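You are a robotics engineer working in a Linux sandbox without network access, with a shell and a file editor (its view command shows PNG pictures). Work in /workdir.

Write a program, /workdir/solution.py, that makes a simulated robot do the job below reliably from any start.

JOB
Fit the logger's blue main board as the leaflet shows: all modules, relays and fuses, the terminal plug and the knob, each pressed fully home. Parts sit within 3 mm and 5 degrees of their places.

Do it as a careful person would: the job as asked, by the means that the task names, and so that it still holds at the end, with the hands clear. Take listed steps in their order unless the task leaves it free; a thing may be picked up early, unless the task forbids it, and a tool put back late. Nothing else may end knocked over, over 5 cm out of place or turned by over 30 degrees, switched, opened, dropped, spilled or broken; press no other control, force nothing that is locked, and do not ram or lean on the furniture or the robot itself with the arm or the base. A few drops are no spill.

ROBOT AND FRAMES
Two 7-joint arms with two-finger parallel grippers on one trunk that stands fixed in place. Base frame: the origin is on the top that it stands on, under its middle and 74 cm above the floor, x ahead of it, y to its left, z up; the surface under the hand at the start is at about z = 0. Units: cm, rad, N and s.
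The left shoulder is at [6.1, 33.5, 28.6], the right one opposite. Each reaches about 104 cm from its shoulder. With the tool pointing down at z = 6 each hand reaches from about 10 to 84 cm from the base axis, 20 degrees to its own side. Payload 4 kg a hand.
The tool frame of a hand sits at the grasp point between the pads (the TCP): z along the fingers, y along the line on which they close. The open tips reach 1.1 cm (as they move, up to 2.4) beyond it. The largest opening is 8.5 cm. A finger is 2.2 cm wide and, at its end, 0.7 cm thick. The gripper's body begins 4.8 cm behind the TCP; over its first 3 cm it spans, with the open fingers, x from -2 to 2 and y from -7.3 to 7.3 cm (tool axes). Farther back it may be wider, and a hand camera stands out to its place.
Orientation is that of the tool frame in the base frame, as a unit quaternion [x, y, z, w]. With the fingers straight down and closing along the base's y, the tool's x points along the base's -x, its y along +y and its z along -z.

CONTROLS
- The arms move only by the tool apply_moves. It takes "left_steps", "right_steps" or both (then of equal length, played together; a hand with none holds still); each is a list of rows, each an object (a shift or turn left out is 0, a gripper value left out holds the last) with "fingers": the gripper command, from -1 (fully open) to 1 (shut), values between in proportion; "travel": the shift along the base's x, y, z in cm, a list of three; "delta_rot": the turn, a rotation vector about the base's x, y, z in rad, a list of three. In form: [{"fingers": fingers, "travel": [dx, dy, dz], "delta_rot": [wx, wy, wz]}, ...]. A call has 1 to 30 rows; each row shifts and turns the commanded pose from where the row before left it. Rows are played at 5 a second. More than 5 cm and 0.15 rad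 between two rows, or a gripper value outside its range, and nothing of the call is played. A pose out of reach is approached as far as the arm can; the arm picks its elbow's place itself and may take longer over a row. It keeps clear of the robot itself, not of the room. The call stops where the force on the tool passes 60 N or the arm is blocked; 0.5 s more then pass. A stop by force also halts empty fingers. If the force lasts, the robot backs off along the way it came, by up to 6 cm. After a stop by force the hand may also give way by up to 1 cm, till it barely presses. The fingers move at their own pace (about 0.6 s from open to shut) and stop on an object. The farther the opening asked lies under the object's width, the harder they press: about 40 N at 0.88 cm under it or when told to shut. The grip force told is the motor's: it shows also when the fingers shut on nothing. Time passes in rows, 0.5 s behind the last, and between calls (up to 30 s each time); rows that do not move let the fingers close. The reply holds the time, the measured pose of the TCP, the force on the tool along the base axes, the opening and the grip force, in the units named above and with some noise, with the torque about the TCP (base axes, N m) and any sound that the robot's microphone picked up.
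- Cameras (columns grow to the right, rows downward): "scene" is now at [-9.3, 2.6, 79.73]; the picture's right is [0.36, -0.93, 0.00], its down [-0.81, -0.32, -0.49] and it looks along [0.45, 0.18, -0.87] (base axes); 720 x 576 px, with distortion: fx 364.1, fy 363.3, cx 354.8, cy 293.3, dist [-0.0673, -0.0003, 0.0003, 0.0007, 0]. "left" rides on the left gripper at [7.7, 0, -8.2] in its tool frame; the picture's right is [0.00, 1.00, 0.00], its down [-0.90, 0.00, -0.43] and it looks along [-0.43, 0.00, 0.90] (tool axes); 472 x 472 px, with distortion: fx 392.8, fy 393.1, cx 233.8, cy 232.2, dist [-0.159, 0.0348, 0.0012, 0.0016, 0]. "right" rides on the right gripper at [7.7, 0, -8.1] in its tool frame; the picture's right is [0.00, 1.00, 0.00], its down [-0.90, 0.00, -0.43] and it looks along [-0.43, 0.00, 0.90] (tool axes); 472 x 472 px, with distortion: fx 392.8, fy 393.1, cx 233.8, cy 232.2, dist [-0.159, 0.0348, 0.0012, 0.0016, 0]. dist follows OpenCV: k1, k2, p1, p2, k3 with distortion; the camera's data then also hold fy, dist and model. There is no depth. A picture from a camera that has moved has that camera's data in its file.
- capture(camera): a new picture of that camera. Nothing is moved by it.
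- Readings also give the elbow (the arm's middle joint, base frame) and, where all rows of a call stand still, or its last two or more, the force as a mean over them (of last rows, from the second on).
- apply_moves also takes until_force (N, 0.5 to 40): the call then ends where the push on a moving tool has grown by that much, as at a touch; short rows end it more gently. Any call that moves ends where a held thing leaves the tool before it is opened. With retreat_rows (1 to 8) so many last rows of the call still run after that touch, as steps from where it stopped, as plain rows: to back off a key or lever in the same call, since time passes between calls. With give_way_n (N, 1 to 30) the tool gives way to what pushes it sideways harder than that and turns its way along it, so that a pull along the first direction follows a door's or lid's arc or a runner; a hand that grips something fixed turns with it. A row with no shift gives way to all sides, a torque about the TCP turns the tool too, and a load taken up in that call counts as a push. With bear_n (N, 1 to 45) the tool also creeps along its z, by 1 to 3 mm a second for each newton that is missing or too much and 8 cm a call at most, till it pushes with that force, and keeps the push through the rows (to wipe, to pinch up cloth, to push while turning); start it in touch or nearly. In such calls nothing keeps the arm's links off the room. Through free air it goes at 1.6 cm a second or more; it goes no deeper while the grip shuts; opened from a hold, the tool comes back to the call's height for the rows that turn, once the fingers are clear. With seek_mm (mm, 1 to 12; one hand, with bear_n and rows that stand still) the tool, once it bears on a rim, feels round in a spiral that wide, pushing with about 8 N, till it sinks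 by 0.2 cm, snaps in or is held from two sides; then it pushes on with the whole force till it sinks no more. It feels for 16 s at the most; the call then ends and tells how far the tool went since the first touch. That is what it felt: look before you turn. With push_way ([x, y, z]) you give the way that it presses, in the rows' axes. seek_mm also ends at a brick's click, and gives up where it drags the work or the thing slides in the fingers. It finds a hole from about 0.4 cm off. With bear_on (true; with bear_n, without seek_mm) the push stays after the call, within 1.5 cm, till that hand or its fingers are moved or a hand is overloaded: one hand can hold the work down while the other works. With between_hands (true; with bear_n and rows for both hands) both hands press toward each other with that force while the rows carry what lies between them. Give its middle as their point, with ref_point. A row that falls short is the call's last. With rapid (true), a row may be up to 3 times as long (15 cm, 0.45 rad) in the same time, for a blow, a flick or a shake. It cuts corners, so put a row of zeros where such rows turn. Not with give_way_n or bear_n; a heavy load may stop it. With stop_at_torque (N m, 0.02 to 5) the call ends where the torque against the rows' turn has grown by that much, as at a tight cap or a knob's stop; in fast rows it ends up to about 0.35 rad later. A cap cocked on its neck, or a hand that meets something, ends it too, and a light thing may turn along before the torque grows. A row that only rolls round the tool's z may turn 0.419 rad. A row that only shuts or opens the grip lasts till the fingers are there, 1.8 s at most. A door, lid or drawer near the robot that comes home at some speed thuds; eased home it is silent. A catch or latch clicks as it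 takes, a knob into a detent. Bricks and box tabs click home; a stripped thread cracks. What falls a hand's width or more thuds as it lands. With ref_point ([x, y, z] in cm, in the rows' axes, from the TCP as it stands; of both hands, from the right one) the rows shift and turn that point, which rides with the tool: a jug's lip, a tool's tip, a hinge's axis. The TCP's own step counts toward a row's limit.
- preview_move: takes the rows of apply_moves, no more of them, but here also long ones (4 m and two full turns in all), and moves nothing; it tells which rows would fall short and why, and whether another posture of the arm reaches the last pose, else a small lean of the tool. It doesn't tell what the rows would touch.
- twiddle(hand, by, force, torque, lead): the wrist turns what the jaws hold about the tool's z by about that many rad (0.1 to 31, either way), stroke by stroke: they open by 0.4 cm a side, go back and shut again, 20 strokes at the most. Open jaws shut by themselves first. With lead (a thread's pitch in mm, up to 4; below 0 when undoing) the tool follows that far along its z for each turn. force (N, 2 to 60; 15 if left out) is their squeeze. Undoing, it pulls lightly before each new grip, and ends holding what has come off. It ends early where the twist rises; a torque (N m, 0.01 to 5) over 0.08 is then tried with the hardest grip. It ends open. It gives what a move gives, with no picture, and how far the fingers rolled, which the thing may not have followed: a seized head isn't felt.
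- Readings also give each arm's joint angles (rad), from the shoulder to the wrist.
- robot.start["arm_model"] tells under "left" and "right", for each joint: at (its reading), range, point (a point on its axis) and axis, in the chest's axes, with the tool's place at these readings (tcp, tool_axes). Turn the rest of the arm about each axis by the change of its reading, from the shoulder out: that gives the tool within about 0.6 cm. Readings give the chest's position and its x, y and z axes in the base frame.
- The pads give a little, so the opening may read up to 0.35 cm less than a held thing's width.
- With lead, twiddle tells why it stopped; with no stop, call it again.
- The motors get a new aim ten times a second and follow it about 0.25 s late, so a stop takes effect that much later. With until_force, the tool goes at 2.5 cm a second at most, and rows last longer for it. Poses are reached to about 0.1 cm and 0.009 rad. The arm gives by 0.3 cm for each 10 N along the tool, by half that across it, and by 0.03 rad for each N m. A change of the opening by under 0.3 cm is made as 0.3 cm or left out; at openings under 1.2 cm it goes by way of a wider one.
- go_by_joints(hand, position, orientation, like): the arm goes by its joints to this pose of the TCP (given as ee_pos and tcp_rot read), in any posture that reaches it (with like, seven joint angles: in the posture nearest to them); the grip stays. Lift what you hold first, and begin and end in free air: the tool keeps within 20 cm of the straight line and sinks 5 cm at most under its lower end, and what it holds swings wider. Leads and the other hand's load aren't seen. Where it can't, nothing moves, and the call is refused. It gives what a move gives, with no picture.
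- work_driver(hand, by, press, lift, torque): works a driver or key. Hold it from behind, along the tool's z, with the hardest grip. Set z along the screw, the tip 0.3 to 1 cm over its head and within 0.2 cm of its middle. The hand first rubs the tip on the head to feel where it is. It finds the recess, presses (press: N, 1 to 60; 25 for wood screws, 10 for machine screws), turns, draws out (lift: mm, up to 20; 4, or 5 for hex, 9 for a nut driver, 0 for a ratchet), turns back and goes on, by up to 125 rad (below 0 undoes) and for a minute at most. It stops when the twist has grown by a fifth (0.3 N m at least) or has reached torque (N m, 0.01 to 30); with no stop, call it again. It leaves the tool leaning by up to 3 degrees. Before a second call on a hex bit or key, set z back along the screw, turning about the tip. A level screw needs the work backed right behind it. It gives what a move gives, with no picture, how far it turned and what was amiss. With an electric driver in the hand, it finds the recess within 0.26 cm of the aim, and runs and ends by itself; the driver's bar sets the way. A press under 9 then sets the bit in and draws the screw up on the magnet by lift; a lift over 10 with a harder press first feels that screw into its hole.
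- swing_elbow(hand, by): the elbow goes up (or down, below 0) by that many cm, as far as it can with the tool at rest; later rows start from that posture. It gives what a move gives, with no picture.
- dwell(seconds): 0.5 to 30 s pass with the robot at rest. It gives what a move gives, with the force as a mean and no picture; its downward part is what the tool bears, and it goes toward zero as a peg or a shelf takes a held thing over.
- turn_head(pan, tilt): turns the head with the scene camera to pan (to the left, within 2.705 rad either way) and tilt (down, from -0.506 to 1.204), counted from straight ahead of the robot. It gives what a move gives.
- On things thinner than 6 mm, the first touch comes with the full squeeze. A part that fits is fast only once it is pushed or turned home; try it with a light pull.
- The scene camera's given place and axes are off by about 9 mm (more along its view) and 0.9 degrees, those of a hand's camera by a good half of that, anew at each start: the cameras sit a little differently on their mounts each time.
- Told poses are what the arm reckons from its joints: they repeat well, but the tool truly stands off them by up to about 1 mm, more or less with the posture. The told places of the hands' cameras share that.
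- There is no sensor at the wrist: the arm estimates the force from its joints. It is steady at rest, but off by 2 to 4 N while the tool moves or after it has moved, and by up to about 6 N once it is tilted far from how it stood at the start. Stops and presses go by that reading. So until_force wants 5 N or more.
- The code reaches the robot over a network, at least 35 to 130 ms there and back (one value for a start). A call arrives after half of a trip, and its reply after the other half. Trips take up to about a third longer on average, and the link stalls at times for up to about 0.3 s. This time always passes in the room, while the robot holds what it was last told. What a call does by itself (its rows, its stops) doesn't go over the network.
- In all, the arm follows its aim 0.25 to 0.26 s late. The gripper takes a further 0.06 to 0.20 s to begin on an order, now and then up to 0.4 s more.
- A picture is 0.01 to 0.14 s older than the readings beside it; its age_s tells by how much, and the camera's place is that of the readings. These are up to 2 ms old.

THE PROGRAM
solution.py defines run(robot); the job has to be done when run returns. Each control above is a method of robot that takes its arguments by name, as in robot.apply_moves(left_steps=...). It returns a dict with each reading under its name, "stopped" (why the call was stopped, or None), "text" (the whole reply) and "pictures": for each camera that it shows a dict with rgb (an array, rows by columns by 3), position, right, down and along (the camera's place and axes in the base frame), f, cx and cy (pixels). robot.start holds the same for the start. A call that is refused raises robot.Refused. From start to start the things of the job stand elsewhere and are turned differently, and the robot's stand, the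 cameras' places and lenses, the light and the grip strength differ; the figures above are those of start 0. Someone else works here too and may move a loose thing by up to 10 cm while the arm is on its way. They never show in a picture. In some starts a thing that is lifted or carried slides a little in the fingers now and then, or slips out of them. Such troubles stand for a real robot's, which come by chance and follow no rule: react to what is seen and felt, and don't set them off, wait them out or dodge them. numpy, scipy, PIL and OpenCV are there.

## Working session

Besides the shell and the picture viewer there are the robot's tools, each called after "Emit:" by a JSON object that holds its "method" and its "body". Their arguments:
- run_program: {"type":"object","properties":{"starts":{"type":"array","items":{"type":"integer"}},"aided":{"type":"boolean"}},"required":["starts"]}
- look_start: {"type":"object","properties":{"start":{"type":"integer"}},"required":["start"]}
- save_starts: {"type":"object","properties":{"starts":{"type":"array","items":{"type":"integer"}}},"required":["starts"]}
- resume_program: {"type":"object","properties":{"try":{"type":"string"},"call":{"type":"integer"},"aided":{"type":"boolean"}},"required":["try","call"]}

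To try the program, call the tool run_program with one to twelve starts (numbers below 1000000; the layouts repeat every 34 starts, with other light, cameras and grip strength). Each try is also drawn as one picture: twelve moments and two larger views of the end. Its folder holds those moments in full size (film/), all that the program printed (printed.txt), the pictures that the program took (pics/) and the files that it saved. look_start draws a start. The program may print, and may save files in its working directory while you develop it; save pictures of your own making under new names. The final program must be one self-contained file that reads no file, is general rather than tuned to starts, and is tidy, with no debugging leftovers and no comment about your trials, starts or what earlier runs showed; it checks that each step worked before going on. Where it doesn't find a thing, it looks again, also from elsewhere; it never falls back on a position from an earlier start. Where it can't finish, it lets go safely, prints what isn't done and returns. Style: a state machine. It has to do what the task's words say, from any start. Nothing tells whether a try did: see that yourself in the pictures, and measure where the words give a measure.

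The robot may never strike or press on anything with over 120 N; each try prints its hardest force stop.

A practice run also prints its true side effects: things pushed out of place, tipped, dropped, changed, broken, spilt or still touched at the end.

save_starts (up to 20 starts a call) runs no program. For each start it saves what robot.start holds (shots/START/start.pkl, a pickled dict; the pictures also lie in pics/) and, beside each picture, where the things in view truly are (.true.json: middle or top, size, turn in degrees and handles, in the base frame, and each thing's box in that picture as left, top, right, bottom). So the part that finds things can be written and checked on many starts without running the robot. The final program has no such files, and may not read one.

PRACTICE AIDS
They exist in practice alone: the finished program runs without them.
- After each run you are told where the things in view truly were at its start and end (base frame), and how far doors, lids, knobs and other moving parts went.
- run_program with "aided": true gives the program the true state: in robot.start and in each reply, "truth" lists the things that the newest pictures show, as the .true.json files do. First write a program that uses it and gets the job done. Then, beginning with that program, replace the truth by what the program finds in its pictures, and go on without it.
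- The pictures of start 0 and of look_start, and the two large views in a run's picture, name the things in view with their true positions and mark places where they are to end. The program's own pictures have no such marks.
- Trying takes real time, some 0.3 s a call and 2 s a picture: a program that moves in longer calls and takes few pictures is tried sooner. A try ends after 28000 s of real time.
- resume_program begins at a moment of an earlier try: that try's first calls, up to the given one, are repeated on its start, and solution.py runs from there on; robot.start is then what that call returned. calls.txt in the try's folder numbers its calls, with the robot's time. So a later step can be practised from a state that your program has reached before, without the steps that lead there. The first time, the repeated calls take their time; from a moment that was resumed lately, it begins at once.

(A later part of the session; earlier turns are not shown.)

```bash
cd /workdir; cat src/50_world.py src/55_plan.py
```

```text
# ---------------------------------------------------------------------------- what is where

TABLE_TOP = Boxes.of([(-200, 200, -200, 200, -20, 0)])
STAND_SLOTS = [flat_pose(0, y, 0, 0.56) for y in (-2, 2)]
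SURE, LIKELY = 0.58, 0.4    # scores of sightings
NEAR_BOARD = looseness(np.eye(4), (0.3, 0.3, 0.1), (0.004, 0.004, 0.02))
STILL_THERE = looseness(np.eye(4), (0.2, 0.2, 0.07), (0.001, 0.001, 0.1))
STILL_PROPPED = looseness(np.eye(4), (0.15, 0.15, 0.15), (0.01, 0.01, 0.03))
ON_STAND = looseness(np.eye(4), (0.3, 0.3, 0.03), (0.001, 0.001, 0.1))


@dataclass(eq=False)
class Station:
    """A pose in which a part rests: on the "table", "propped" up, or at a socket of the "stand" or the "board"."""
    place: np.ndarray
    where: str = "table"
    cost: float = 0.0
    socket: np.ndarray = None


@dataclass(eq=False)
class Thing:
    """A thing at a place; lead is how sure it is that it doesn't lie the other way round."""
    kind: Kind
    place: np.ndarray
    where: str = "table"
    checked: bool = False
    lead: float = 0.0

    @property
    def middle(self):
        return carry(self.place, self.kind.model.middle)

    @property
    def solid(self):
        return self.kind.model.solid.moved(self.place)

    def overlaps(self, other, depth):
        return self.solid.clearance(np.eye(4)[None], other.solid)[0] < -depth


def resting(kind, place):
    """The nearest pose in which a thing rests on the table, if it is near enough to be that; else None."""
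    up, middle = place[2, :3], carry(place, kind.model.middle)
    side = max((twin[:3, :3] @ side for side in kind.sides for twin in kind.twins), key=lambda side: side @ up)
    laid = kind.model.laid(lifting(place[:3, :3] @ side) @ place[:3, :3], *middle[:2])
    slant, lift = np.arccos(min(side @ up, 1)), middle[2] - carry(laid, kind.model.middle)[2]
    return laid if slant < 0.04 + 0.16 / kind.model.radius and lift < 0.45 else None


class World:
    """The room, the board with the steps that are fitted, the loose things, and where looking may pay."""

    def __init__(self):
        self.table = self.leaflet = self.board = None
        self.walls, self.loose, self.fitted = Boxes(), [], set()
        self.interest = np.zeros(CELLS.shape[:2], np.float32)

    def seat(self, step):
        return self.board @ SEATS[step]

    def assembly(self):
        """The board and what is fitted on it."""
        board = [] if self.board is None else [Thing(BOARD_KIND, self.board)]
        return board + [Thing(KINDS[STEPS[step][0]], self.seat(step)) for step in sorted(self.fitted)]

    def things(self, without=None):
        return self.assembly() + [thing for thing in self.loose if thing is not without]

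    def of_kind(self, kind):
        return [thing for thing in self.loose if thing.kind is kind]

    def wanted(self):
        """The kinds that should lie about, each as many times as it should."""
        return [KINDS["stand"], *(KINDS[name] for step, (name, _, _) in enumerate(STEPS) if step not in self.fitted)]

    def missing(self):
        return [kind for kind in dict.fromkeys(self.wanted()) if len(self.of_kind(kind)) < self.wanted().count(kind)]

    def leaflet_box(self, margin):
        return Boxes() if self.leaflet is None else LEAFLET.moved(self.leaflet).grown(margin)

    def obstacles(self, without=None):
        return Boxes.join([TABLE_TOP, MAST, self.walls, self.leaflet_box(1.0),
                           *(thing.solid for thing in self.things(without))])

    def goals(self, step):
        return [Station(self.seat(step) @ twin, "board", 0, SEATS[step] @ twin) for twin in KINDS[STEPS[step][0]].twins]

    def slots(self, kind):
        """Where a fuse can stand upright."""
        return [Station(stand.place @ slot @ twin, "stand", 0, slot @ twin) for stand in self.of_kind(KINDS["stand"])[-1:]
                for slot in STAND_SLOTS for twin in kind.twins if kind in FUSES]

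    def seen(self, picture, leaflet=True):
        """The pixels that show the table top or things on it."""
        hidden = np.zeros(picture.size[::-1], np.uint8)
        paint_boxes(hidden, picture, Boxes.join([picture.blind, self.leaflet_box(0.3) if leaflet else Boxes()]), 1)
        paint_balls(hidden, picture, picture.limbs, 1)
        return (hidden == 0) & self.table.mask(picture, 1.0)

    def evidence(self, picture, without=None):
        return Evidence(picture, self.seen(picture), self.things(without))

    def place_leaflet(self, picture, before=None):
        seen = self.seen(picture.behind(BOARD.hull.grown(0.7).moved(self.board)), leaflet=False)
        self.leaflet = find_leaflet(picture, seen, self.table, self.board, before)

    def place_board(self, picture):
        """Looks for the board all over a picture; returns the sighting if it is there."""
        evidence = Evidence(picture, self.seen(picture, leaflet=False))
        found = [search([evidence], BOARD_KIND, point, ON_TABLE) for point in evidence.seeds(BOARD_KIND, DECK, 2)]
        best = max(found, key=lambda sighting: sighting.merit, default=None)
        if best is None or best.gain < 300:
            return None
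        self.board = best.place
        return best

    def note_spots(self, pictures):
        """Makes what the head camera can't explain worth a look, and in a lesser way what it can't see."""
        views = [self.evidence(picture) for picture in pictures]
        strange = np.max([lookup(view.picture, cv2.erode(view.strange, np.ones((2, 2), np.uint8)), CELLS + 0.7 * EZ)
                          for view in views], axis=0)
        hidden = ~np.any([lookup(view.picture, view.seen, CELLS) for view in views], axis=0)
        near = np.linalg.norm(CELLS - self.board[:3, 3], axis=2) < 52
        free = Boxes.join([MAST, self.leaflet_box(0.5)]).distance(CELLS).min(1).reshape(hidden.shape) > 0
        self.interest = ((strange.clip(0, 1) * (0.1 + near) + 0.02 * hidden * near + 0.001 + 0.002 * near)
                         * free * (self.table.inset(CELLS) > 3)).astype(np.float32)

    def hint(self, point, reach, worth=0.1):
        self.interest += worth * (np.linalg.norm((CELLS - point)[..., :2], axis=2) < reach)

    def best_spot(self, least):
        """The point of the table most worth a look, unless none is worth the least."""
        worth = cv2.GaussianBlur(self.interest, (0, 0), 6) * 226
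        return CELLS[np.unravel_index(worth.argmax(), worth.shape)] if worth.max() > least else None

    def tick_off(self, point, picture=None):
        self.interest[np.linalg.norm(CELLS - point, axis=2) < 9] *= 0.3
        if picture is not None:
            inner = cv2.erode(self.seen(picture).astype(np.uint8), np.ones((41, 41), np.uint8), borderValue=0)
            self.interest[(lookup(picture, inner, CELLS) > 0) & (np.linalg.norm(CELLS - picture.eye, axis=2) < 45)] = 0

    def forget(self, thing):
        if thing in self.loose:
            self.loose.remove(thing)

    def plain(self, picture, point):
        """Whether a picture looks down on a point from near enough to judge what lies there."""
        way = picture.eye - point
        return np.linalg.norm(way) < 48 and unit(way)[2] > 0.55 and picture.shows(point, 8)[0]

    def observe(self, picture, busy=None):
        """Confirms or forgets the loose things in a picture, but for a busy one, and adds new ones."""
        bare = Evidence(picture, self.seen(picture), self.assembly())
        for thing in [thing for thing in self.loose if thing is not busy and self.plain(picture, thing.middle)]:
            if bare.judge(thing.kind, thing.place).in_view > 0.95:
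                sighting = examine([bare], thing.kind, thing.place, ON_TABLE)
                if sighting.quality < 0:
                    self.forget(thing)
                    self.hint(thing.middle, 11)
                elif sighting.score > SURE and not thing.checked:
                    thing.place = sighting.place
        evidence, board = self.evidence(picture), BOARD.hull.moved(self.board)
        found = [search([evidence], kind, point, ON_TABLE) for kind in dict.fromkeys(self.wanted())
                 for point in evidence.seeds(kind, 0.8, 3) if self.plain(picture, point) and board.distance(point) > 0]
        for sighting in sorted(found, key=lambda sighting: -sighting.merit):
            thing = Thing(sighting.kind, sighting.place)
            if sighting.score > SURE and not any(thing.overlaps(other, 0.25) for other in self.things()):
                self.loose.append(thing)

    def on_board(self, part):
        return BOARD.hull.moved(self.board).distance(part.middle)[0, 0] < 1.5

    def confirm(self, part, picture):
        """Whether a part is still in its place; the place is then made to suit this picture."""
        view = self.evidence(picture, part)
        sighting = examine([view], part.kind, part.place, STILL_THERE if part.where == "table" else STILL_PROPPED)
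        if sighting.fit.support < 0.35 or view.judge(part.kind, sighting.place).quality < 0:
            return False
        part.place = sighting.place
        return True

    def settle(self, part, step, pictures):
        """Tells what a measured part rests on."""
        part.checked, part.where, laid = True, "propped", resting(part.kind, part.place)
        if laid is not None:
            flat = Thing(part.kind, fit_pose(pictures, part.kind.model, laid, ON_TABLE, (4, 3, 2, 2)).place)
            if not any(flat.overlaps(other, 0.2) for other in self.things(part)):
                part.place, part.where = flat.place, "table"
        for station in self.goals(step) + self.slots(part.kind):
            off = difference(part.place, station.place, station.place[:3, 3])
            if np.hypot(*off[:2]) < 0.3 and off[2] < part.kind.lead - 0.25 and np.linalg.norm(off[3:]) < 0.27:
                part.where = station.where

    def sight_board(self, picture):
        """The board's pose as a close picture shows it, or None; a board that has shifted is followed."""
        picture = picture.behind(*(thing.solid.grown(0.1) for thing in self.loose))
        model = assembled(frozenset(self.fitted))
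        fit = fit_pose([picture], model, self.board, NEAR_BOARD, (7, 4, 3, 2))
        if fit.support < 0.5:
            fit = max((fit_pose([picture], model, self.board @ flat_pose(x, y, 0), NEAR_BOARD, (10, 7, 4, 3, 2))
                       for x in (-0.6, 0, 0.6) for y in (-0.6, 0, 0.6)), key=lambda fit: fit.support)
        if fit.support < 0.42 or fit.count < 50:
            return None
        if np.abs(carry(fit.place, BOARD.low) - carry(self.board, BOARD.low))[:2].max() > 0.25:
            self.board = flattened(fit.place)
        return fit.place

    def sight_stand(self, picture):
        """The same for the fuse stand."""
        for stand in self.of_kind(KINDS["stand"])[-1:]:
            fit = fit_pose([picture], stand.kind.model, stand.place, ON_STAND, (7, 4, 3, 2))
            if fit.support > 0.45:
                stand.place = flattened(fit.place)
                return fit.place
        return None

    def register(self, picture):
        """Makes a close picture's camera suit the board's place; tells whether the board shows there."""
        shown = self.sight_board(picture)
        if shown is not None:
            picture.pose = self.board @ inverse(shown) @ picture.pose
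        return shown is not None

    def height_over_seat(self, step, picture, part=None):
        """How far above its home a slanting picture shows a step's part in its socket, or None if it isn't there."""
        kind, seat = KINDS[STEPS[step][0]], self.seat(step)
        others = [thing for thing in self.things(part) if not np.allclose(thing.place, seat)]
        view = Evidence(picture.behind(BOARD.solid.moved(self.board).grown(-0.1), *(t.solid for t in others[1:])),
                        self.seen(picture), others)
        prior = looseness(seat, (0.02, 0.02, 0.5), (0.03, 0.03, 0.02))
        best = max((examine([view], kind, raised(seat, share * kind.lead), prior, backdrop=None) for share in (0, 0.5, 1)),
                   key=lambda sighting: sighting.fit.support)
        there = best.fit.support > 0.5 and best.fit.count > 25 and best.gain > -0.8 * kind.model.radius ** 2
        return (best.place - seat)[2, 3] if there else None

    def measure(self, part, pictures):
        """Fits a part freely in several pictures; returns the sighting, and its lead over the part's double."""
        kind, views = part.kind, [self.evidence(picture, part) for picture in pictures]
        sighting = examine(views, kind, part.place, ANYWHERE)
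        if sighting.score < 0.7:
            points = [min(view.seeds(kind, part.middle[2], 3), key=lambda point: np.linalg.norm(point - part.middle),
                          default=part.middle) for view in views]
            eyes = np.array([picture.eye for picture in pictures])
            other = search(views, kind, crossing(eyes, unit(points - eyes)), ANYWHERE)
            sighting = max(sighting, other, key=lambda sighting: sighting.merit)
        if kind.double is None:
            return sighting, np.inf
        double = examine(views, kind, sighting.place @ kind.double, ANYWHERE)
        lead = lead_over_double(views, kind, sighting.place, double.place)
        for sign, found in ((1, sighting), (-1, double)):
            lead += sign * part.lead * (np.linalg.norm(difference(found.place, part.place)[3:]) < 0.6)
        return (sighting, lead) if lead > 0 else (double, -lead)
# ---------------------------------------------------------------------------- planning grips and transfers

GAPE = 1.0          # how much wider than a part the fingers open
STANDOFF = 5.5      # the hand comes and goes straight from this far above a part
STEEPEST = 1.15     # the farthest that the tool leans from straight down
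HANDLING = 2.0      # the cost of setting a part down on the way
EASY = 3.0          # a move that costs less isn't worth improving
SLACK = 0.2         # by so much a measured place may eat into the room that was planned round the hand
SOCKETS = ("stand", "board")
CAMERA_LINE = unit(np.array([-7.7, 0, 9.5]))


@dataclass
class Move:
    """One arm takes a part to a station; grip is the tool's pose in the part's frame."""
    hand: str
    grip: np.ndarray
    width: float
    postures: tuple
    end: Station
    cost: float
    key: tuple


@lru_cache(None)
def approaches(kind):
    """Each way to come at a kind: the clasps, and the tool poses with the tips at their middles."""
    clasps, tools = [], []
    for clasp_, angle, side in itertools.product(kind.clasps, np.radians(np.arange(0, 360, 5)), (1, -1)):
        along = level(angle)
        rotation = np.array([np.cross(side * EZ, along), side * EZ, along]).T
        clasps.append(clasp_)
        tools.append(clasp_.frame @ pose(rotation, -along * tip_reach(clasp_.width)))
    return clasps, np.array(tools)


class Planner:
    """Chooses arm, grip and stations for one part; spaces hold everything but that part."""

    def __init__(self, kind, spaces, postures, table, banned=()):
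        self.kind, self.spaces, self.now, self.table, self.banned = kind, spaces, postures, table, banned
        self.boxes = next(iter(spaces.values())).boxes
        self.clasps, self.tools = approaches(kind)
        self.awkward, self.reach = lru_cache(None)(self._awkward), lru_cache(None)(self._reach)

    def _awkward(self, station):
        """The cost of each approach at a station (inf where the hand can't be there)."""
        tools = station.place @ self.tools
        lean, roll = np.arccos(np.clip(-tools[:, 2, 2], -1, 1)), np.abs(tools[:, 2, 1])
        cost = 0.9 * lean ** 2 + 0.4 * lean + 3 * roll + 0.5 * np.array([clasp_.dislike for clasp_ in self.clasps])
        if station.where in SOCKETS:
            cost += 0.8 * lean + 0.5 * np.abs(np.arccos(np.clip(-tools[:, 2, :3] @ CAMERA_LINE, -1, 1)) - 0.7)
        cost[(lean > STEEPEST) | (roll > 0.65)] = np.inf
        open_ = np.nonzero(np.isfinite(cost))[0]
        gaps = self.boxes.near(station.place[:3, 3], 25).clearance(tools[open_], body_boxes(3.0), 1.5) if len(open_) else 0
        cost[open_] += np.where(gaps > -0.4, 0.25 * (1.5 - gaps), np.inf)
        return cost

    def _reach(self, station, index, hand):
        """Postures above a station from which an arm can make an approach, with their strain."""
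        tool, space = station.place @ self.tools[index], self.spaces[hand]
        if space.hand_gap(tool, body_boxes(3.0))[0] < -0.4:
            return np.empty((0, 7)), np.empty(0)
        return space.postures([raised(tool, STANDOFF), tool], hand_boxes(3.0, 0.3))

    def pads(self, index, stations):
        """Slides the pads over a clasp as far as the surroundings allow: the best grip and its cost."""
        clasp_, tool, margin = self.clasps[index], self.tools[index], self.kind.margin
        middle = clasp_.frame[:3, 3]
        around = Boxes.join([self.kind.model.solid.grown(-0.04)]
                            + [self.boxes.moved(inverse(station.place)).near(middle, 7) for station in stations])
        fingers = finger_boxes(clasp_.width + 2 * margin, clasp_.width + GAPE).grown(margin)
        steps = np.linspace(-0.96, 0.96, 25)
        face = carry(clasp_.frame, np.array(list(itertools.product(steps, steps, [0]))) * clasp_.half)
        across, along = ((face - middle) @ tool[:3, :3])[:, [0, 2]].T
        shifts = np.linspace(-1.2, 1.2, 17)

        def grips(depths):
            out = np.tile(tool, (len(shifts), 1, 1))
            out[:, :3, 3] += np.outer(shifts, tool[:3, 0]) + np.outer(depths, tool[:3, 2])
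            return out

        clear, blocked = np.full(len(shifts), along.min()), np.full(len(shifts), min(along.max(), 2.6 + along.min()))
        for _ in range(7):
            depths = (clear + blocked) / 2
            free = around.clearance(grips(depths), fingers, 0.01) > 0
            clear, blocked = np.where(free, depths, clear), np.where(free, blocked, depths)
        covered = (np.abs(across - shifts[:, None]) < 1.1) & (along < clear[:, None])
        area = covered.mean(1) * 4 * clasp_.half[0] * clasp_.half[1]
        centres = covered @ face / np.maximum(covered.sum(1), 1)[:, None]
        off_axis = np.abs((centres * (1, 1, 0)) @ np.cross(EZ, tool[:3, 1]))
        cost = 0.6 / np.sqrt(area + 1e-6) + 0.6 * off_axis + 0.1 * np.abs(shifts)
        best = cost.argmin()
        return (grips(clear)[best], cost[best]) if area[best] > 0.06 else (None, np.inf)

    def passage(self, hand, station, grip, width, slack=0.0):
        """The standoff from which the open hand has a straight way to a grip: above it, else behind it; or None."""
        tool, shape = station.place @ grip, hand_boxes(width, 0.3 - slack, 0.02 - slack, width + GAPE)
        for way in (EZ, tool[:3, 2] / tool[2, 2])[:1 if station.where in SOCKETS else 2]:
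            tools = [pose(place=way * height) @ tool for height in (0, 0.4, 1, 2, 3.5, STANDOFF)]
            if self.spaces[hand].hand_gap(tools, shape).min() > 0:
                return tools[-1]
        return None

    def transfer(self, start, end, limit=np.inf):
        """The cheapest move between two stations that costs less than the limit, or None."""
        best, costs = None, self.awkward(start) + self.awkward(end) + end.cost
        for index in np.argsort(costs)[:90]:
            if costs[index] + 1.2 >= limit or (best and costs[index] > costs.min() + 1.5 + 0.2 * best.cost):
                break
            grip, width = None, self.clasps[index].width
            for hand in self.spaces:
                if (hand, index) in self.banned or not all(len(self.reach(s, index, hand)[0]) for s in (start, end)):
                    continue
                (first, first_strain), (last, last_strain) = (self.reach(s, index, hand) for s in (start, end))
                pairs = (np.abs(first[:, None] - last) @ (0.2, 0.2, 0.2, 0.1, 0.2, 0.25, 0.08) + last_strain
                         + (first_strain + 0.15 * np.abs(first - self.now[hand]).max(1))[:, None])
                if costs[index] + pairs.min() + 0.2 >= limit:
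                    continue
                if grip is None:
                    grip, grip_cost = self.pads(index, (start, end))
                if grip is None:
                    break
                cost = costs[index] + pairs.min() + grip_cost
                if cost < limit and all(self.passage(hand, s, grip, width) is not None for s in (start, end)):
                    a, b = np.unravel_index(pairs.argmin(), pairs.shape)
                    best, limit = Move(hand, grip, width, (first[a], last[b]), end, cost, (hand, index)), cost
        return best

    def cheapest(self, start, ends, limit=np.inf):
        best = None
        for end in ends:
            if not best or best.cost > EASY:
                best = self.transfer(start, end, best.cost if best else limit) or best
        return best

    def free_spots(self, start, goal, count):
        """Roomy points of the table, not far off the way between two points, with their costs."""
        spots = CELLS[::2, ::2][self.table.inset(CELLS[::2, ::2]) > 12]
        room = self.boxes[1:].distance(spots + 0.3 * EZ).min(1) - self.kind.model.radius
        tall = next(iter(self.spaces.values())).large.distance(spots + 5 * EZ).min(1)
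        bases = np.array([np.linalg.norm((spots - space.chain.shoulder)[:, :2], axis=1)
                          for space in self.spaces.values()])
        cost = (0.012 * (np.linalg.norm(spots - start, axis=1) + np.linalg.norm(spots - goal, axis=1))
                + 0.15 * np.maximum(7 - room, 0) + 0.04 * np.maximum(18 - tall, 0)
                + 0.015 * np.maximum(np.abs(bases - 48) - 12, 0).sum(0) + 0.05 * np.maximum(22 - bases.min(0), 0)
                + 0.05 * np.maximum(22 - np.linalg.norm(spots, axis=1), 0))
        cost[(room < 3) | (bases.min(0) < 13) | (np.linalg.norm(spots, axis=1) < 14)] = np.inf
        cost -= cost.min()
        for _ in range(count):
            best = cost.argmin()
            if np.isfinite(cost[best]):
                yield spots[best], cost[best]
                cost = np.where(np.linalg.norm(spots - spots[best], axis=1) < 11, np.inf, cost)

    def on_table(self, spots, ups):
        """Stations on the table, spot by spot."""
        return [[Station(self.kind.model.laid(turn(EZ * yaw) @ lifting(up), *spot[:2]), "table", cost + 1 - up[2])
                 for up in ups for yaw in np.arange(8) * np.pi / 4] for spot, cost in spots]

    def detour(self, start, groups, onward, limit):
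        """The first of two moves by way of a station, and the cost of both; groups are tried until one serves."""
        best = None
        for group in groups:
            firsts = [self.transfer(start, station, limit - HANDLING - 2) for station in group]
            for first in sorted(filter(None, firsts), key=lambda move: move.cost)[:4]:
                rest = onward(first.end, limit - HANDLING - first.cost)
                if first.cost + HANDLING + rest < limit:
                    best, limit = first, first.cost + HANDLING + rest
            if best:
                break
        return best, limit

    def set_aside(self, hand, place, grip, width):
        """A move that lays a held part on the table: on one of its sides if that can be done, else as it hangs."""
        spots = list(self.free_spots(place[:3, 3], place[:3, 3], 6))
        for ups in (self.kind.sides, [place[2, :3]]):
            for group in self.on_table(spots, ups):
                moves = []
                for station in group:
                    tool = station.place @ grip
                    if self.passage(hand, station, grip, width) is not None:
                        q, cost = self.spaces[hand].postures([raised(tool, STANDOFF), tool], hand_boxes(3.0, 0.3))
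                        cost += station.cost + 2 * tool[2, 2] + 0.4 * np.abs(q - self.now[hand]).sum(1)
                        moves += [Move(hand, grip, width, (None, a), station, b, None) for a, b in zip(q, cost)]
                if moves:
                    return min(moves, key=lambda move: move.cost)
        return None

    def plan(self, start, goals, slots=()):
        """The next move toward one of the goals: straight there, or to a station on the way; else None."""
        spots = list(self.free_spots(start.place[:3, 3], goals[0].place[:3, 3], 6))
        upright = [slots] if slots else self.on_table(spots, [up for up in self.kind.sides if up[2] > 0.99])

        def straight(station, limit):
            move = self.cheapest(station, goals, limit)
            return move.cost if move else np.inf

        def within_two(station, limit):
            least = min(straight(station, limit), limit)
            least = self.detour(station, upright[:2], straight, least)[1]
            return least if least < limit else np.inf

        best = self.cheapest(start, goals)
        limit = best.cost if best else np.inf
        for groups, onward in ((upright, straight), (self.on_table(spots, self.kind.sides), within_two)):
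            if limit > (2 * HANDLING + 3 if onward is straight else 16):
                move, limit = self.detour(start, groups[:2] if best else groups, onward, limit)
                best = move or best
        return best
```

```bash
cd /workdir; cat src/60_rig.py src/65_moves.py
```

```text
# ---------------------------------------------------------------------------- the robot

HANDS = ("left", "right")
OTHER = {"left": "right", "right": "left"}
GIVE = 0.05         # how far the arm gives for each newton


class Setback(Exception):
    """A move or a check did not come out as it should."""


class Dropped(Setback):
    """The part has left the fingers."""


class Unreachable(Setback):
    """No arm can get there."""


class Rig:
    """The robot's controls, with its latest readings, the commanded tool poses (aims) and the cameras' mounts."""

    def __init__(self, robot):
        self.robot, self.reply, self.snapped = robot, robot.start, False
        chest = np.array(robot.start["chest position"])
        self.chains = {hand: Chain(robot.start["arm_model"][hand], chest) for hand in HANDS}
        self.mounts = {camera: np.eye(4) for camera in (*HANDS, "scene")}
        self.gains = dict.fromkeys(self.mounts)
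        self.aims = {hand: self.tool(hand) for hand in HANDS}
        self.cameras = {hand: inverse(self.tool(hand)) @ Picture(robot.start["pictures"][hand]).told for hand in HANDS}

    def call(self, control, **arguments):
        try:
            self.reply = getattr(self.robot, control)(**arguments)
        except self.robot.Refused as refusal:
            raise Setback(f"{control} was refused: {refusal}") from None
        self.snapped |= "snap" in str(self.reply.get("heard"))
        stopped = self.reply["stopped"]
        if stopped:
            self.aims = {hand: self.tool(hand) for hand in HANDS}
            if "left the tool" in stopped:
                raise Dropped("it has slipped out of the fingers")
        return stopped

    def posture(self, hand):
        return np.array(self.reply[hand + "_joint angles"])

    def tool(self, hand):
        return pose(Rotation.from_quat(self.reply[hand + "_tcp_rot"]).as_matrix(), self.reply[hand + "_ee_pos"])

    def width(self, hand):
        return float(np.clip(self.reply[hand + "_width"], 0, FULL_OPENING))

    def stands_as(self, hand, q):
        """Whether the joints of an arm are where a posture puts them."""
        places = self.chains[hand].forward([self.posture(hand), q])[0]
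        return np.linalg.norm(places[0] - places[1], axis=1).max() < 4 and np.abs(self.posture(hand) - q)[3:].max() < 0.3

    def picture(self, camera):
        hands = [hand_boxes(self.width(hand), 0.15)[:8] if hand == camera else hand_boxes(self.width(hand), 1.0)
                 for hand in HANDS]
        blind = Boxes.join([MAST.grown(0.3), *(boxes.moved(self.tool(hand)) for hand, boxes in zip(HANDS, hands))])
        limbs = np.vstack([arm_balls(self.chains[hand], self.posture(hand))[:-2] for hand in HANDS]) + (0, 0, 0, 0.4)
        data = self.robot.capture(camera=camera)["pictures"][camera]
        picture = Picture(data, self.mounts[camera], self.gains[camera], blind, limbs)
        self.gains[camera] = picture.gain
        return picture

    def turn_head(self, pan):
        self.call("turn_head", pan=float(pan), tilt=1.1)

    def rows(self, hand, rows, **options):
        return self.call("apply_moves", **{hand + "_steps": rows}, **options)

    def open(self, hand, width):
        """Sets the fingers; a width of 0 shuts them with full force."""
        if width == 0 or abs(width - self.width(hand)) > 0.25:
            self.rows(hand, [{"fingers": float(np.clip(1 - 2 * width / FULL_OPENING, -1, 1))}])

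    def glide(self, hand, target, step=1.5, **options):
        """Moves the tool straight to a pose; tells why it stopped, if it did."""
        start = self.aims[hand]
        way = difference(target, start, start[:3, 3])
        shift, swing = way[:3], way[3:]
        count = int(np.clip(np.ceil(max(np.linalg.norm(shift) / step, np.linalg.norm(swing) / 0.08)), 1, 30))
        stopped = self.rows(hand, [{"travel": (shift / count).tolist(), "delta_rot": (swing / count).tolist()}] * count,
                            **options)
        if not stopped:
            self.aims[hand] = target
        elif "row's line" in stopped:
            done = (self.tool(hand) - start)[:3, 3] @ shift / max(shift @ shift, 1e-6)
            self.aims[hand] = nudge(np.r_[shift * done, swing * np.clip(done, 0, 1)], start[:3, 3]) @ start
        return stopped

    def rise(self, hand, height, step=1.5, **options):
        return self.glide(hand, raised(self.aims[hand], height), step, **options)

    def sink(self, hand, target, force):
        """Glides down to a pose in two legs, the last one slow, unless it meets something; tells how far it is off."""
        way = self.aims[hand][:3, 3] - target[:3, 3]
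        near = pose(place=way * min(1, 1.5 / np.linalg.norm(way))) @ target
        if not self.glide(hand, near, 0.5, until_force=force):
            self.glide(hand, target, 0.3, until_force=force)
        return np.linalg.norm((self.tool(hand) - target)[:3, 3])

    def ease_off(self, hand):
        """Takes the load off a tool that presses down."""
        lag = (self.tool(hand) - self.aims[hand])[2, 3]
        if lag > 0.08:
            self.rise(hand, lag)

    def take_posture(self, hand, q):
        tool = self.chains[hand].tool_pose(q)
        stopped = self.call("go_by_joints", hand=hand, position=tool[:3, 3].tolist(), like=q.tolist(),
                            orientation=Rotation.from_matrix(tool[:3, :3]).as_quat().tolist())
        if stopped:
            raise Setback(stopped)
        self.aims[hand] = tool
        if not self.stands_as(hand, q):
            raise Setback("the arm took another posture than planned")
# ---------------------------------------------------------------------------- moving and looking

CARRYING_FLOOR, EMPTY_FLOOR, UNSEEN_FLOOR = 5.0, 9.0, 30.0


@dataclass
class Hold:
    """A part in a hand. Offset is its pose in the tool frame; it is known to lie within a spread of the anchor."""
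    hand: str
    part: Thing
    width: float
    offset: np.ndarray
    anchor: np.ndarray
    spread: float = 0.15


def pinched(offset, grip):
    """A part's pose in the tool frame once the pads have centred it and turned it flat between them."""
    planned = inverse(grip)
    step = difference(offset, planned, planned[:3, 3])
    return nudge(step * (1, 0, 1, 0, 1, 0), planned[:3, 3]) @ planned


def view_poses(point, distance, slants):
    """Camera poses that look at a point from these angles off the vertical, from all sides and with all rolls."""
    eighths = np.arange(8) * np.pi / 4
    ways = [level(side) * np.sin(slant) + EZ * np.cos(slant) for slant in slants
            for side in (np.arange(12) * np.pi / 6 if slant else [0])]
    return np.array([pose(lifting(way).T @ turn(EZ * roll) @ turn(EX * np.pi), point + distance * way)
                     for way in ways for roll in eighths])


def sameness(pictures, point):
    """The cost of camera poses that would show a point from the same side as earlier pictures do."""
    sides = np.reshape([unit(picture.eye - point) for picture in pictures], (-1, 3))
    return lambda cameras: 8 * np.maximum(unit(cameras[:, :3, 3] - point) @ sides.T - 0.6, 0).sum(1)


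class Mover:
    """Moves the arms through what is known of the world; one works while the other is parked."""

    def __init__(self, rig, world):
        self.rig, self.world, self.rests, self.hold = rig, world, {}, None

    def choose_rests(self):
        for hand in HANDS:
            rest = parked(Space(self.rig.chains[hand], self.world.obstacles(), np.empty((0, 4))))
            self.rests[hand] = self.rig.posture(hand) if rest is None else rest

    def space(self, hand, without=None, other_posture=None):
        other = OTHER[hand]
        balls = arm_balls(self.rig.chains[other], self.rests[other] if other_posture is None else other_posture)
        return Space(self.rig.chains[hand], self.world.obstacles(without), balls)

    def planner(self, kind, without=None, banned=()):
        return Planner(kind, {hand: self.space(hand, without) for hand in HANDS},
                       {hand: self.rig.posture(hand) for hand in HANDS}, self.world.table, banned)

    def holds(self, hand):
        return self.hold is not None and self.hold.hand == hand

    def held_place(self):
        return self.rig.tool(self.hold.hand) @ self.hold.offset

    def check_hold(self):
        if self.rig.width(self.hold.hand) < 0.4 * self.hold.width:
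            raise Dropped("the fingers are empty")

    def shape(self, hand, margin, width=None):
        load = [self.hold.part.kind.model.solid.moved(self.hold.offset)] if self.holds(hand) else []
        return Boxes.join([hand_boxes(width or self.rig.width(hand), margin), *load])

    def is_parked(self, hand):
        return self.rig.stands_as(hand, self.rests[hand])

    def route(self, hand, goal, floor=EMPTY_FLOOR):
        """Waypoints to a posture, kept low if the hand holds a part; or None."""
        space = self.space(hand, other_posture=self.rig.posture(OTHER[hand]))
        bands = [(CARRYING_FLOOR, 13), (CARRYING_FLOOR, np.inf)] if self.holds(hand) else [(floor, np.inf)]
        for band in bands:
            waypoints = Router(space, self.shape(hand, 0.2), self.rig.posture(hand), goal, *band).route()
            if waypoints:
                return waypoints
        return None

    def follow(self, hand, waypoints):
        for waypoint in waypoints:
            for q in between(self.rig.posture(hand), waypoint, 1.0)[1:]:
                self.rig.take_posture(hand, q)
                if self.holds(hand):
                    self.check_hold()

    def park(self, *hands, floor=EMPTY_FLOOR):
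        for hand in (*hands, *hands):
            if not self.is_parked(hand):
                self.follow(hand, self.route(hand, self.rests[hand], floor) or [])
        if not all(self.is_parked(hand) for hand in hands):
            raise Setback("no route to park an arm")

    def travel(self, hand, goal):
        self.park(OTHER[hand])
        waypoints = self.route(hand, goal)
        if waypoints is None:
            raise Setback("no route for the arm")
        self.follow(hand, waypoints)

    def reach(self, options, width, without=None, margin=1.5, onward=0.0):
        """Goes to the cheapest of several (cost, hand, tool pose) with room for an opening and to sink onward."""
        spaces, found = {hand: self.space(hand, without) for hand in HANDS}, []
        for cost, hand, tool in sorted(options, key=lambda option: option[0]):
            if len(found) >= 40 or (len(found) >= 4 and cost > min(found)[0] - 0.5):
                break
            tools, shape = [tool, raised(tool, -onward)][:1 + (onward > 0)], self.shape(hand, margin, max(width, self.rig.width(hand)))
            if spaces[hand].hand_gap(tools, shape).min() > 0:
                q, strain = spaces[hand].postures(tools, shape)
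                strain += 0.35 * np.abs(q - self.rig.posture(hand)).max(1) + 0.6 * (not self.is_parked(OTHER[hand]))
                found += [(cost + strain.min(), hand, q[strain.argmin()].tolist())] if len(q) else []
        for _, hand, q in sorted(found)[:3]:
            self.park(OTHER[hand])
            waypoints = self.route(hand, np.array(q))
            if waypoints:
                self.follow(hand, waypoints)
                self.rig.open(hand, width)
                return hand
        raise Unreachable("no posture for the hand")

    def look(self, point, distance, slants, rate=None, hands=HANDS, without=None):
        """A hand's picture of a point with a free line of sight; rate gives the cost of each camera pose."""
        cameras = np.vstack([view_poses(point, distance * farther, slants) for farther in (1.0, 1.35)])
        costs = np.repeat((0.0, 1.5), len(cameras) // 2) + (rate(cameras) if rate else 0)
        around = self.world.obstacles(without)
        around = around[around.distance(point)[0] > 0.3]
        costs += 6 * (around.entry(point, cameras[:, :3, 3] - point).min(1) < 1)
        options = []
        for hand in hands:
            tools = cameras @ inverse(self.rig.cameras[hand] @ self.rig.mounts[hand])
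            high = hand_boxes(FULL_OPENING, 0).bottoms(tools) > 4.3
            options += [(cost + 1 + tool[2, 2], hand, tool) for cost, tool in zip(costs[high], tools[high])]
        return self.rig.picture(self.reach(options, FULL_OPENING))
```

```bash
cd /workdir; cat src/70_job.py
```

```text
# ---------------------------------------------------------------------------- the job

PATIENCE = 14       # setbacks allowed for each step
CLOSE, FAR = 17.0, 30.0     # how far a hand camera stays from what it measures, and from what it looks for
CLEAR_LEAD = 1.0    # the lead over its double that tells which way round a part lies
FEELING, SEATING, PRESSING = 7.0, 20.0, 34.0    # forces
SPOTS = [np.zeros(3), *(0.22 * level(k * np.pi / 3) for k in (0, 3, 1, 4, 2, 5))]     # round a socket's middle
ROUGH_BOARD = looseness(np.eye(4), (1.0, 1.0, 1.0), (0.03, 0.03, 0.1))
FLAT_BOARD = looseness(np.eye(4), (3.0, 3.0, 0.02), (0.0005, 0.0005, 0.2))
KNOWN_BOARD = looseness(np.eye(4), (0.02, 0.02, 0.02), (0.0005, 0.0005, 0.0005))
FINGERS_DOWN = pose(turn(EY * np.pi))


class Job:
    """The state machine: each state does one stage of the job, checks it and returns the next state."""

    def __init__(self, robot):
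        self.rig, self.world = Rig(robot), World()
        self.mover = Mover(self.rig, self.world)
        self.pan = robot.start["head pan, tilt"][0]
        self.step = self.part = self.move = self.trouble = None
        self.setbacks, self.banned, self.duds = 0, set(), []
        self.misses, self.pressed, self.reviewed = 0, False, False

    def run(self):
        state = self.survey
        while state is not None:
            try:
                state = state()
            except Setback as setback:
                self.setbacks, self.trouble = self.setbacks + 1, setback
                state = self.after_setback(state)

    def after_setback(self, state):
        if isinstance(self.trouble, Dropped) and self.mover.hold:
            for reach, worth in ((5, 0.3), (12, 0.03), (22, 0.005)):
                self.world.hint(self.mover.held_place()[:3, 3], reach, worth)
            self.mover.hold = None
        if self.setbacks > PATIENCE:
            return self.finish
        return state if self.step is None else self.recover

    @property
    def kind(self):
        return KINDS[STEPS[self.step][0]]

    # -------------------------------------------------------------- getting to know the table

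    def scan(self):
        """Head pictures to both sides and, last, of the middle."""
        pictures = []
        for side in (-0.8, 0.8, 0.0):
            self.rig.turn_head(self.pan + side)
            pictures.append(self.rig.picture("scene"))
        return pictures

    def place_room(self, pictures):
        world = self.world
        world.table = Table(pictures)
        sighting = next(filter(None, map(world.place_board, pictures[::-1])), None)
        if sighting:
            world.place_leaflet(pictures[-1])
        world.walls = world.table.walls(world.leaflet)
        return sighting

    def survey(self):
        """Finds table, board and leaflet with the head camera and parks the arms."""
        sighting = self.place_room(self.scan())
        self.mover.choose_rests()
        self.mover.park(*HANDS, floor=UNSEEN_FLOOR)
        if not sighting:
            raise Setback("the main board is not to be seen")
        self.pan = heading(self.world.board[:3, 3] - HEAD[:3])
        if not self.place_room(self.scan()) or self.world.leaflet is None:
            raise Setback("the main board or the leaflet is not to be seen")
        return self.calibrate

    def calibrate_hand(self, hand):
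        rig, world, tried, pictures, fits = self.rig, self.world, [], [], []

        def novelty(cameras):
            turns = [np.einsum("nij,ij->n", cameras[:, :3, :3], picture.pose[:3, :3]) for picture in tried]
            return sum(4 * np.exp(trace - 3) for trace in turns)

        for _ in range(7):
            picture = self.mover.look(world.board[:3, 3] + 2.5 * EZ, 27, (0.55,) if pictures else (0, 0.3, 0.55),
                                      novelty, (hand,))
            tried.append(picture)
            view = Evidence(picture, world.seen(picture))
            sighting = search([view], BOARD_KIND, world.board[:3, 3] + DECK * EZ, ROUGH_BOARD, 0.7)
            if sighting.fit.support > 0.5:
                pictures.append(picture)
                fits.append(sighting.fit)
                rig.mounts[hand], world.board = calibrate(pictures, fits, flattened(sighting.place), FLAT_BOARD)
            if len(fits) == 4:
                break
        misses = [difference(picture.told @ rig.mounts[hand] @ inverse(picture.pose) @ fit.place, world.board,
                             world.board[:3, 3])[:3] for picture, fit in zip(pictures, fits)]
        if len(fits) < 4 or np.abs(misses).max() > 0.3:
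            raise Setback(f"the {hand} camera's pictures of the board do not agree")

    def calibrate(self):
        """Works out from pictures of the board how each camera sits on its mount."""
        rig, world = self.rig, self.world
        for hand in HANDS:
            self.calibrate_hand(hand)
        self.mover.park(*HANDS)
        pictures, board = self.scan(), world.board
        sighting = search([Evidence(pictures[-1], world.seen(pictures[-1]))], BOARD_KIND, board[:3, 3] + DECK * EZ,
                          ROUGH_BOARD)
        rig.mounts["scene"] = calibrate(pictures[-1:], [sighting.fit], board, KNOWN_BOARD)[0]
        for picture in pictures:
            picture.pose = picture.told @ rig.mounts["scene"]
        world.place_leaflet(pictures[-1], world.leaflet)
        world.table = Table(pictures)
        world.walls = world.table.walls(world.leaflet)
        world.note_spots(pictures)
        return self.take_stock

    def look_at(self, spot):
        """Notes what lies round a spot of the table; returns the picture, unless no hand gets there."""
        try:
            picture = self.mover.look(spot + EZ, FAR, (0, 0.35, 0.7), lambda cameras: 3 * (1 + cameras[:, 2, 2]))
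        except Unreachable:
            self.world.tick_off(spot)
            return None
        self.world.observe(picture)
        self.world.tick_off(spot, picture)
        return picture

    def take_stock(self):
        """Looks at all that stands out from the mat."""
        while self.world.missing() and (spot := self.world.best_spot(1.5)) is not None:
            self.look_at(spot)
        return self.next_step

    def review_room(self):
        """Follows the board and the leaflet if they have been moved."""
        world, before = self.world, self.world.board
        picture = self.rig.picture("scene")
        bare = picture.behind(*(thing.solid for thing in world.things()[1:]))
        fit = fit_pose([bare], BOARD, before, ON_TABLE, (3, 2, 2))
        if fit.support < 0.45 or np.linalg.norm(difference(fit.place, before, before[:3, 3]) * (1, 1, 1, 0, 0, 10)) > 0.4:
            sighting = world.place_board(picture)
            if sighting and (sighting.fit.support < 0.45 or sighting.fit.count < max(300, fit.count)):
                world.board = before
        world.place_leaflet(picture, world.leaflet)

    # -------------------------------------------------------------- one step of the leaflet

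    def next_step(self):
        """Takes up the first step that isn't done."""
        self.step = next((step for step in range(len(STEPS)) if step not in self.world.fitted), None)
        self.setbacks, self.banned, self.duds, self.misses = 0, set(), [], 0
        return self.final_check if self.step is None else self.find

    def suspect(self, picture, kind):
        """Notes something in a part's colours that doesn't lie flat on the table, unless it proved a dud."""
        for point in self.world.evidence(picture).seeds(kind, 1.2, 3, 1.0):
            if self.world.plain(picture, point) and all(np.linalg.norm(point - dud) > 2.5 for dud in self.duds):
                self.world.loose.append(Thing(kind, kind.model.placed(np.eye(3), point), "propped"))
                return

    def look_for(self, kind):
        """Searches the likely spots, then what the head camera shows anew, then the rest of the table."""
        world = self.world
        for least in (0.6, 0.6, 0.15):
            while not world.of_kind(kind) and (spot := world.best_spot(least)) is not None:
                picture = self.look_at(spot)
                if picture is not None and not world.of_kind(kind) and kind is self.kind:
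                    self.suspect(picture, kind)
            if world.of_kind(kind):
                return
            self.mover.park(*HANDS)
            world.note_spots(self.scan())
            world.hint(world.board[:3, 3], 10, 0.01)
        self.duds = []
        raise Setback("it is nowhere to be seen")

    def find(self):
        """Picks out the part for this step."""
        self.look_for(self.kind)
        self.part = min(self.world.of_kind(self.kind), key=lambda thing: (not thing.checked, thing.where != "table"))
        return self.inspect

    def inspect(self):
        """Measures the part in close pictures until it is clear how it lies and which way round."""
        world, part, pictures = self.world, self.part, []

        def rate(cameras):
            cost = sameness(pictures, part.middle)(cameras)
            if part.kind.double is None or part.lead > CLEAR_LEAD:
                return cost
            telling = np.repeat([telling_apart(part.kind, part.place, eye) for eye in cameras[::8, :3, 3]], 8)
            return cost + 3 * (1 - telling / telling.max())

        def look(*arguments):
            pictures.append(self.mover.look(part.middle, *arguments, without=part))
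            if world.on_board(part):
                world.register(pictures[-1])

        look(CLOSE + 3, (0, 0.3, 0.6), lambda cameras: 3 + 3 * cameras[:, 2, 2])
        world.observe(pictures[0], None if part.where == "table" else part)
        if part not in world.loose:
            raise Setback("it is no longer where it was")
        for _ in range(3):
            look(CLOSE, (0.5, 0.8, 1.1), rate)
            sighting, lead = world.measure(part, pictures)
            if sighting.score < LIKELY or lead > CLEAR_LEAD:
                break
        if sighting.score < LIKELY:
            self.duds.append(part.middle)
            world.forget(part)
            world.hint(part.middle, 11, 0.02)
            raise Setback("it can't be made out")
        part.place, part.lead = sighting.place, min(lead, 2 * CLEAR_LEAD)
        world.settle(part, self.step, pictures)
        return self.press if part.where == "board" else self.plan

    def plan(self):
        """Chooses the next move of the part."""
        world, part = self.world, self.part
        if part.kind in FUSES and not world.of_kind(KINDS["stand"]) and self.setbacks < 3:
            self.look_for(KINDS["stand"])
        self.review_room()
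        planner = self.mover.planner(part.kind, part, self.banned)
        self.move = planner.plan(Station(part.place, part.where), world.goals(self.step), world.slots(part.kind))
        if self.move is None:
            self.banned = set()
            raise Setback("there is no way to take it")
        return self.pick

    def standoff(self, station, grip):
        """The tool pose from which the hand has a free way to the part at a station."""
        tool = self.mover.planner(self.kind, self.part).passage(self.move.hand, station, grip, self.move.width, SLACK)
        if tool is None:
            raise Setback("there is no room for the fingers")
        return tool

    def pick(self):
        """Checks from above that the part is still there, grips it and lifts it."""
        rig, mover, world, part, move, hand = self.rig, self.mover, self.world, self.part, self.move, self.move.hand
        rig.open(hand, move.width + GAPE)
        mover.travel(hand, move.postures[0])
        picture = rig.picture(hand)
        if not world.confirm(part, picture):
            return self.inspect
        world.observe(picture, part)
        tool = part.place @ move.grip
        self.banned.add(move.key)
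        rig.glide(hand, self.standoff(Station(part.place, part.where), move.grip))
        if rig.sink(hand, tool, 10) > 0.3:
            raise Setback("the fingers met something on their way to the part")
        rig.open(hand, 0)
        if not -0.4 < rig.width(hand) - move.width < 0.25:
            rig.open(hand, move.width + GAPE)
            raise Setback("the fingers did not close on the part")
        offset = pinched(inverse(rig.tool(hand)) @ part.place, move.grip)
        mover.hold = Hold(hand, part, rig.width(hand), offset, offset)
        world.forget(part)
        if rig.rise(hand, STANDOFF):
            raise Setback("the part would not lift")
        self.measure_hold(rig.picture(hand))
        self.banned.discard(move.key)
        return self.carry

    def measure_hold(self, picture):
        """Follows the part in the fingers."""
        hold, tool = self.mover.hold, self.rig.tool(self.mover.hold.hand)
        self.mover.check_hold()
        fit = fit_held(picture, self.kind, tool, tool @ hold.anchor, hold.spread)
        if fit.support < 0.3:
            raise Setback("the part is not in the fingers as it should be")
        hold.offset = inverse(tool) @ fit.place
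        if np.linalg.norm(difference(hold.offset, hold.anchor, hold.anchor[:3, 3]) * (1, 1, 1, 3, 3, 3)) > 0.3:
            hold.anchor, hold.spread = hold.offset, Hold.spread

    def carry(self):
        """Takes the part to above its next station."""
        end = self.move.end
        self.mover.travel(self.move.hand, self.move.postures[1])
        return self.line_up if end.where in SOCKETS else self.set_down

    def let_go(self, station):
        """Opens the fingers and draws the hand back; the part is then at the station."""
        rig, mover, hand = self.rig, self.mover, self.move.hand
        place, grip = mover.held_place(), inverse(mover.hold.offset)
        clear = mover.planner(self.kind).passage(hand, Station(place, station.where), grip, self.move.width, SLACK)
        self.part = Thing(self.kind, station.place, station.where, True, mover.hold.part.lead)
        self.world.loose.append(self.part)
        mover.hold, self.pressed = None, False
        rig.open(hand, self.move.width + GAPE)
        rig.glide(hand, raised(rig.aims[hand], STANDOFF) if clear is None else clear, 1.0)

    def set_down(self):
        """Lowers the part till it touches the table."""
        rig, mover, world, move, hand = self.rig, self.mover, self.world, self.move, self.move.hand
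        picture = rig.picture(hand)
        self.measure_hold(picture)
        world.observe(picture.behind(self.kind.model.hull.grown(0.3).moved(mover.held_place())))
        grip = inverse(mover.hold.offset)
        self.standoff(move.end, grip)
        if rig.sink(hand, raised(move.end.place @ grip, 0.3), 8) < 0.15:
            rig.rise(hand, -0.8, 0.06, until_force=5)
        rig.ease_off(hand)
        if mover.held_place()[2, 3] - move.end.place[2, 3] > 0.5:
            raise Setback("something is under the part")
        self.let_go(move.end)
        return self.inspect

    def sight_socket(self):
        """Measures the held part and its socket in one picture; tells whether the socket shows."""
        world, end = self.world, self.move.end
        picture = self.rig.picture(self.move.hand)
        self.measure_hold(picture)
        picture = picture.behind(self.kind.model.solid.grown(0.1).moved(self.mover.held_place()))
        shown = world.sight_board(picture) if end.where == "board" else world.sight_stand(picture)
        if shown is not None:
            end.place = shown @ end.socket
        return shown is not None

    def steer(self, depth, aside=(0, 0, 0), step=0.8, **options):
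        """Sends the held part to a depth below the rim of its socket."""
        place = raised(self.move.end.place @ pose(place=aside), self.kind.lead - depth)
        return self.rig.glide(self.move.hand, place @ inverse(self.mover.hold.offset), step, **options)

    def in_socket(self):
        """Where the held part is: across its socket, and below the rim."""
        x, y, z = (inverse(self.move.end.place) @ self.mover.held_place())[:3, 3]
        return np.array([x, y, 0.0]), self.kind.lead - z

    def line_up(self):
        """Brings the part over its socket and measures both again from there."""
        if self.in_socket()[1] > -2:
            self.rig.rise(self.move.hand, self.in_socket()[1] + 1.2)
        if not self.sight_socket():
            raise Setback(f"the {self.move.end.where} is not where it was")
        self.standoff(self.move.end, inverse(self.mover.hold.offset))
        if self.steer(-0.8, until_force=10):
            raise Setback("something is in the way over the socket")
        self.sight_socket()
        self.steer(-0.35, until_force=FEELING)
        self.rig.snapped = False
        return self.insert

    def touch_rim(self):
        """Corrects the held part's pose along the line of sight, now that it is known to stand on the rim."""
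        hold, depth = self.mover.hold, self.in_socket()[1]
        sight = unit(hold.offset[:3, 3] - (self.rig.cameras[hold.hand] @ self.rig.mounts[hold.hand])[:3, 3])
        rise = min(self.rig.tool(hold.hand)[2, :3] @ sight, -0.5)
        hold.offset = hold.anchor = pose(place=sight * depth / rise) @ hold.offset
        hold.spread = 0.04

    def push(self, aside):
        """Pushes the held part down at a spot of its socket; tells whether it has gone in."""
        rig, lead = self.rig, self.kind.lead
        for force in (FEELING,) if self.move.end.where == "stand" else (SEATING, 1.4 * SEATING):
            self.steer(lead + force * GIVE, aside, 0.1, until_force=force)
            if rig.snapped:
                return True
            if self.in_socket()[1] > 0.3 * lead:
                self.measure_hold(rig.picture(self.move.hand))
            aside, depth = self.in_socket()
            if depth < 0.3 * lead or np.linalg.norm(aside) > 0.35:
                return False
        return True

    def insert(self):
        """Pushes the part into its socket; after a miss it lines up anew and also tries the spots round the middle."""
        end, again = self.move.end, self.misses % 2
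        for index, aside in enumerate(SPOTS if again else SPOTS[:1]):
            if index:
                self.rig.rise(self.move.hand, self.in_socket()[1] + 0.3)
                self.steer(-0.3, aside)
            if self.push(aside):
                self.rig.ease_off(self.move.hand)
                self.let_go(end)
                return self.inspect if end.where == "stand" else self.verify
            if not index and abs(self.in_socket()[1]) < 0.4:
                self.touch_rim()
        self.misses += 1
        if not again:
            return self.line_up
        self.banned.add(self.move.key)
        self.mover.hold.part.lead = -CLEAR_LEAD * (self.misses % 4 == 0)
        raise Setback("the part does not go into its socket")

    def press(self):
        """Pushes the part home from above with the shut fingers."""
        rig, model = self.rig, self.kind.model
        top = self.world.seat(self.step) @ pose(place=(self.kind.clasps[0].frame[0, 3], 0, model.high[2]))
        tools = [(3 * abs(lean) + (quarter % 2 == 0), top @ pose(turn(EZ * quarter * np.pi / 2) @ turn(EY * lean))
                  @ FINGERS_DOWN @ pose(place=-EZ * tip_reach(0))) for quarter in range(4) for lean in (0, -0.3, 0.3)]
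        hand = self.mover.reach([(cost, hand, raised(tool, 4)) for cost, tool in tools for hand in HANDS],
                                0, self.part, 0.1, 3.6)
        rig.snapped, self.pressed = False, True
        rig.rise(hand, -3.0, until_force=10)
        rig.rise(hand, -1.3 - PRESSING * GIVE, 0.1, until_force=PRESSING)
        rig.rise(hand, 5.0)
        return self.verify

    def verify(self):
        """Measures how the part sits on the board; it is home once it is down and has snapped or been pressed."""
        world, pictures, middle = self.world, [], carry(self.world.seat(self.step), self.kind.model.middle)
        while len(pictures) < 2:
            picture = self.mover.look(middle, CLOSE, (0.75, 0.95), sameness(pictures, middle), without=self.part)
            pictures.append(picture)
            if not world.register(picture):
                continue
            height = world.height_over_seat(self.step, picture, self.part)
            if height is not None and height < 0.2 and (self.rig.snapped or self.pressed):
                world.forget(self.part)
                world.fitted.add(self.step)
                return self.next_step
            if height is not None and height < self.kind.lead - 0.25 and not self.pressed:
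                return self.press
        raise Setback("the part is not home")

    # -------------------------------------------------------------- setbacks and the end

    def back_off(self):
        """Raises each hand that is low over the table."""
        for hand in HANDS:
            tool = self.rig.tool(hand)
            height = self.mover.shape(hand, 0).moved(tool).bottom()
            if height < 7:
                self.rig.glide(hand, raised(tool, 7.5 - height), 1.0)

    def recover(self):
        """Gets clear, lays down a part that is still held and starts the step anew."""
        mover, hold = self.mover, self.mover.hold
        self.back_off()
        self.review_room()
        if hold is None:
            return self.find
        mover.check_hold()
        self.move = mover.planner(self.kind).set_aside(hold.hand, mover.held_place(), inverse(hold.offset), hold.width)
        if self.move is None:
            raise Setback("there is no place to lay the part down")
        return self.carry

    def final_check(self):
        """Looks over the whole board from two sides and presses again what doesn't show as home."""
        world, pictures = self.world, []
        doubtful, middle = set(world.fitted), world.board[:3, 3] + 3 * EZ
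        while doubtful and len(pictures) < 4 and not self.reviewed:
            picture = self.mover.look(middle, 22, (0.55, 0.75), sameness(pictures, middle))
            pictures.append(picture)
            world.register(picture)
            heights = {step: world.height_over_seat(step, picture) for step in doubtful}
            doubtful = {step for step, height in heights.items() if height is None or height > 0.22}
        if self.reviewed or not doubtful:
            return self.finish
        self.reviewed = True
        world.fitted -= doubtful
        world.loose += [Thing(KINDS[STEPS[step][0]], world.seat(step), "board", True, CLEAR_LEAD) for step in doubtful]
        return self.next_step

    def finish(self):
        """Lets go, takes the hands away and tells what is left undone."""
        rig, mover = self.rig, self.mover
        try:
            if mover.hold:
                hand = mover.hold.hand
                rig.sink(hand, raised(rig.tool(hand), -mover.shape(hand, 0).moved(rig.tool(hand)).bottom()), FEELING)
                mover.hold = None
                rig.open(hand, min(rig.width(hand) + GAPE, FULL_OPENING))
            self.back_off()
            mover.park(*HANDS)
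        except Setback as setback:
            print(f"The arms could not be parked: {setback}.")
        undone = [name for step, (name, _, _) in enumerate(STEPS) if step not in self.world.fitted]
        print(f"Not fitted: {', '.join(undone)} ({self.trouble})." if undone else "All parts are fitted.")


def run(robot):
    Job(robot).run()
```

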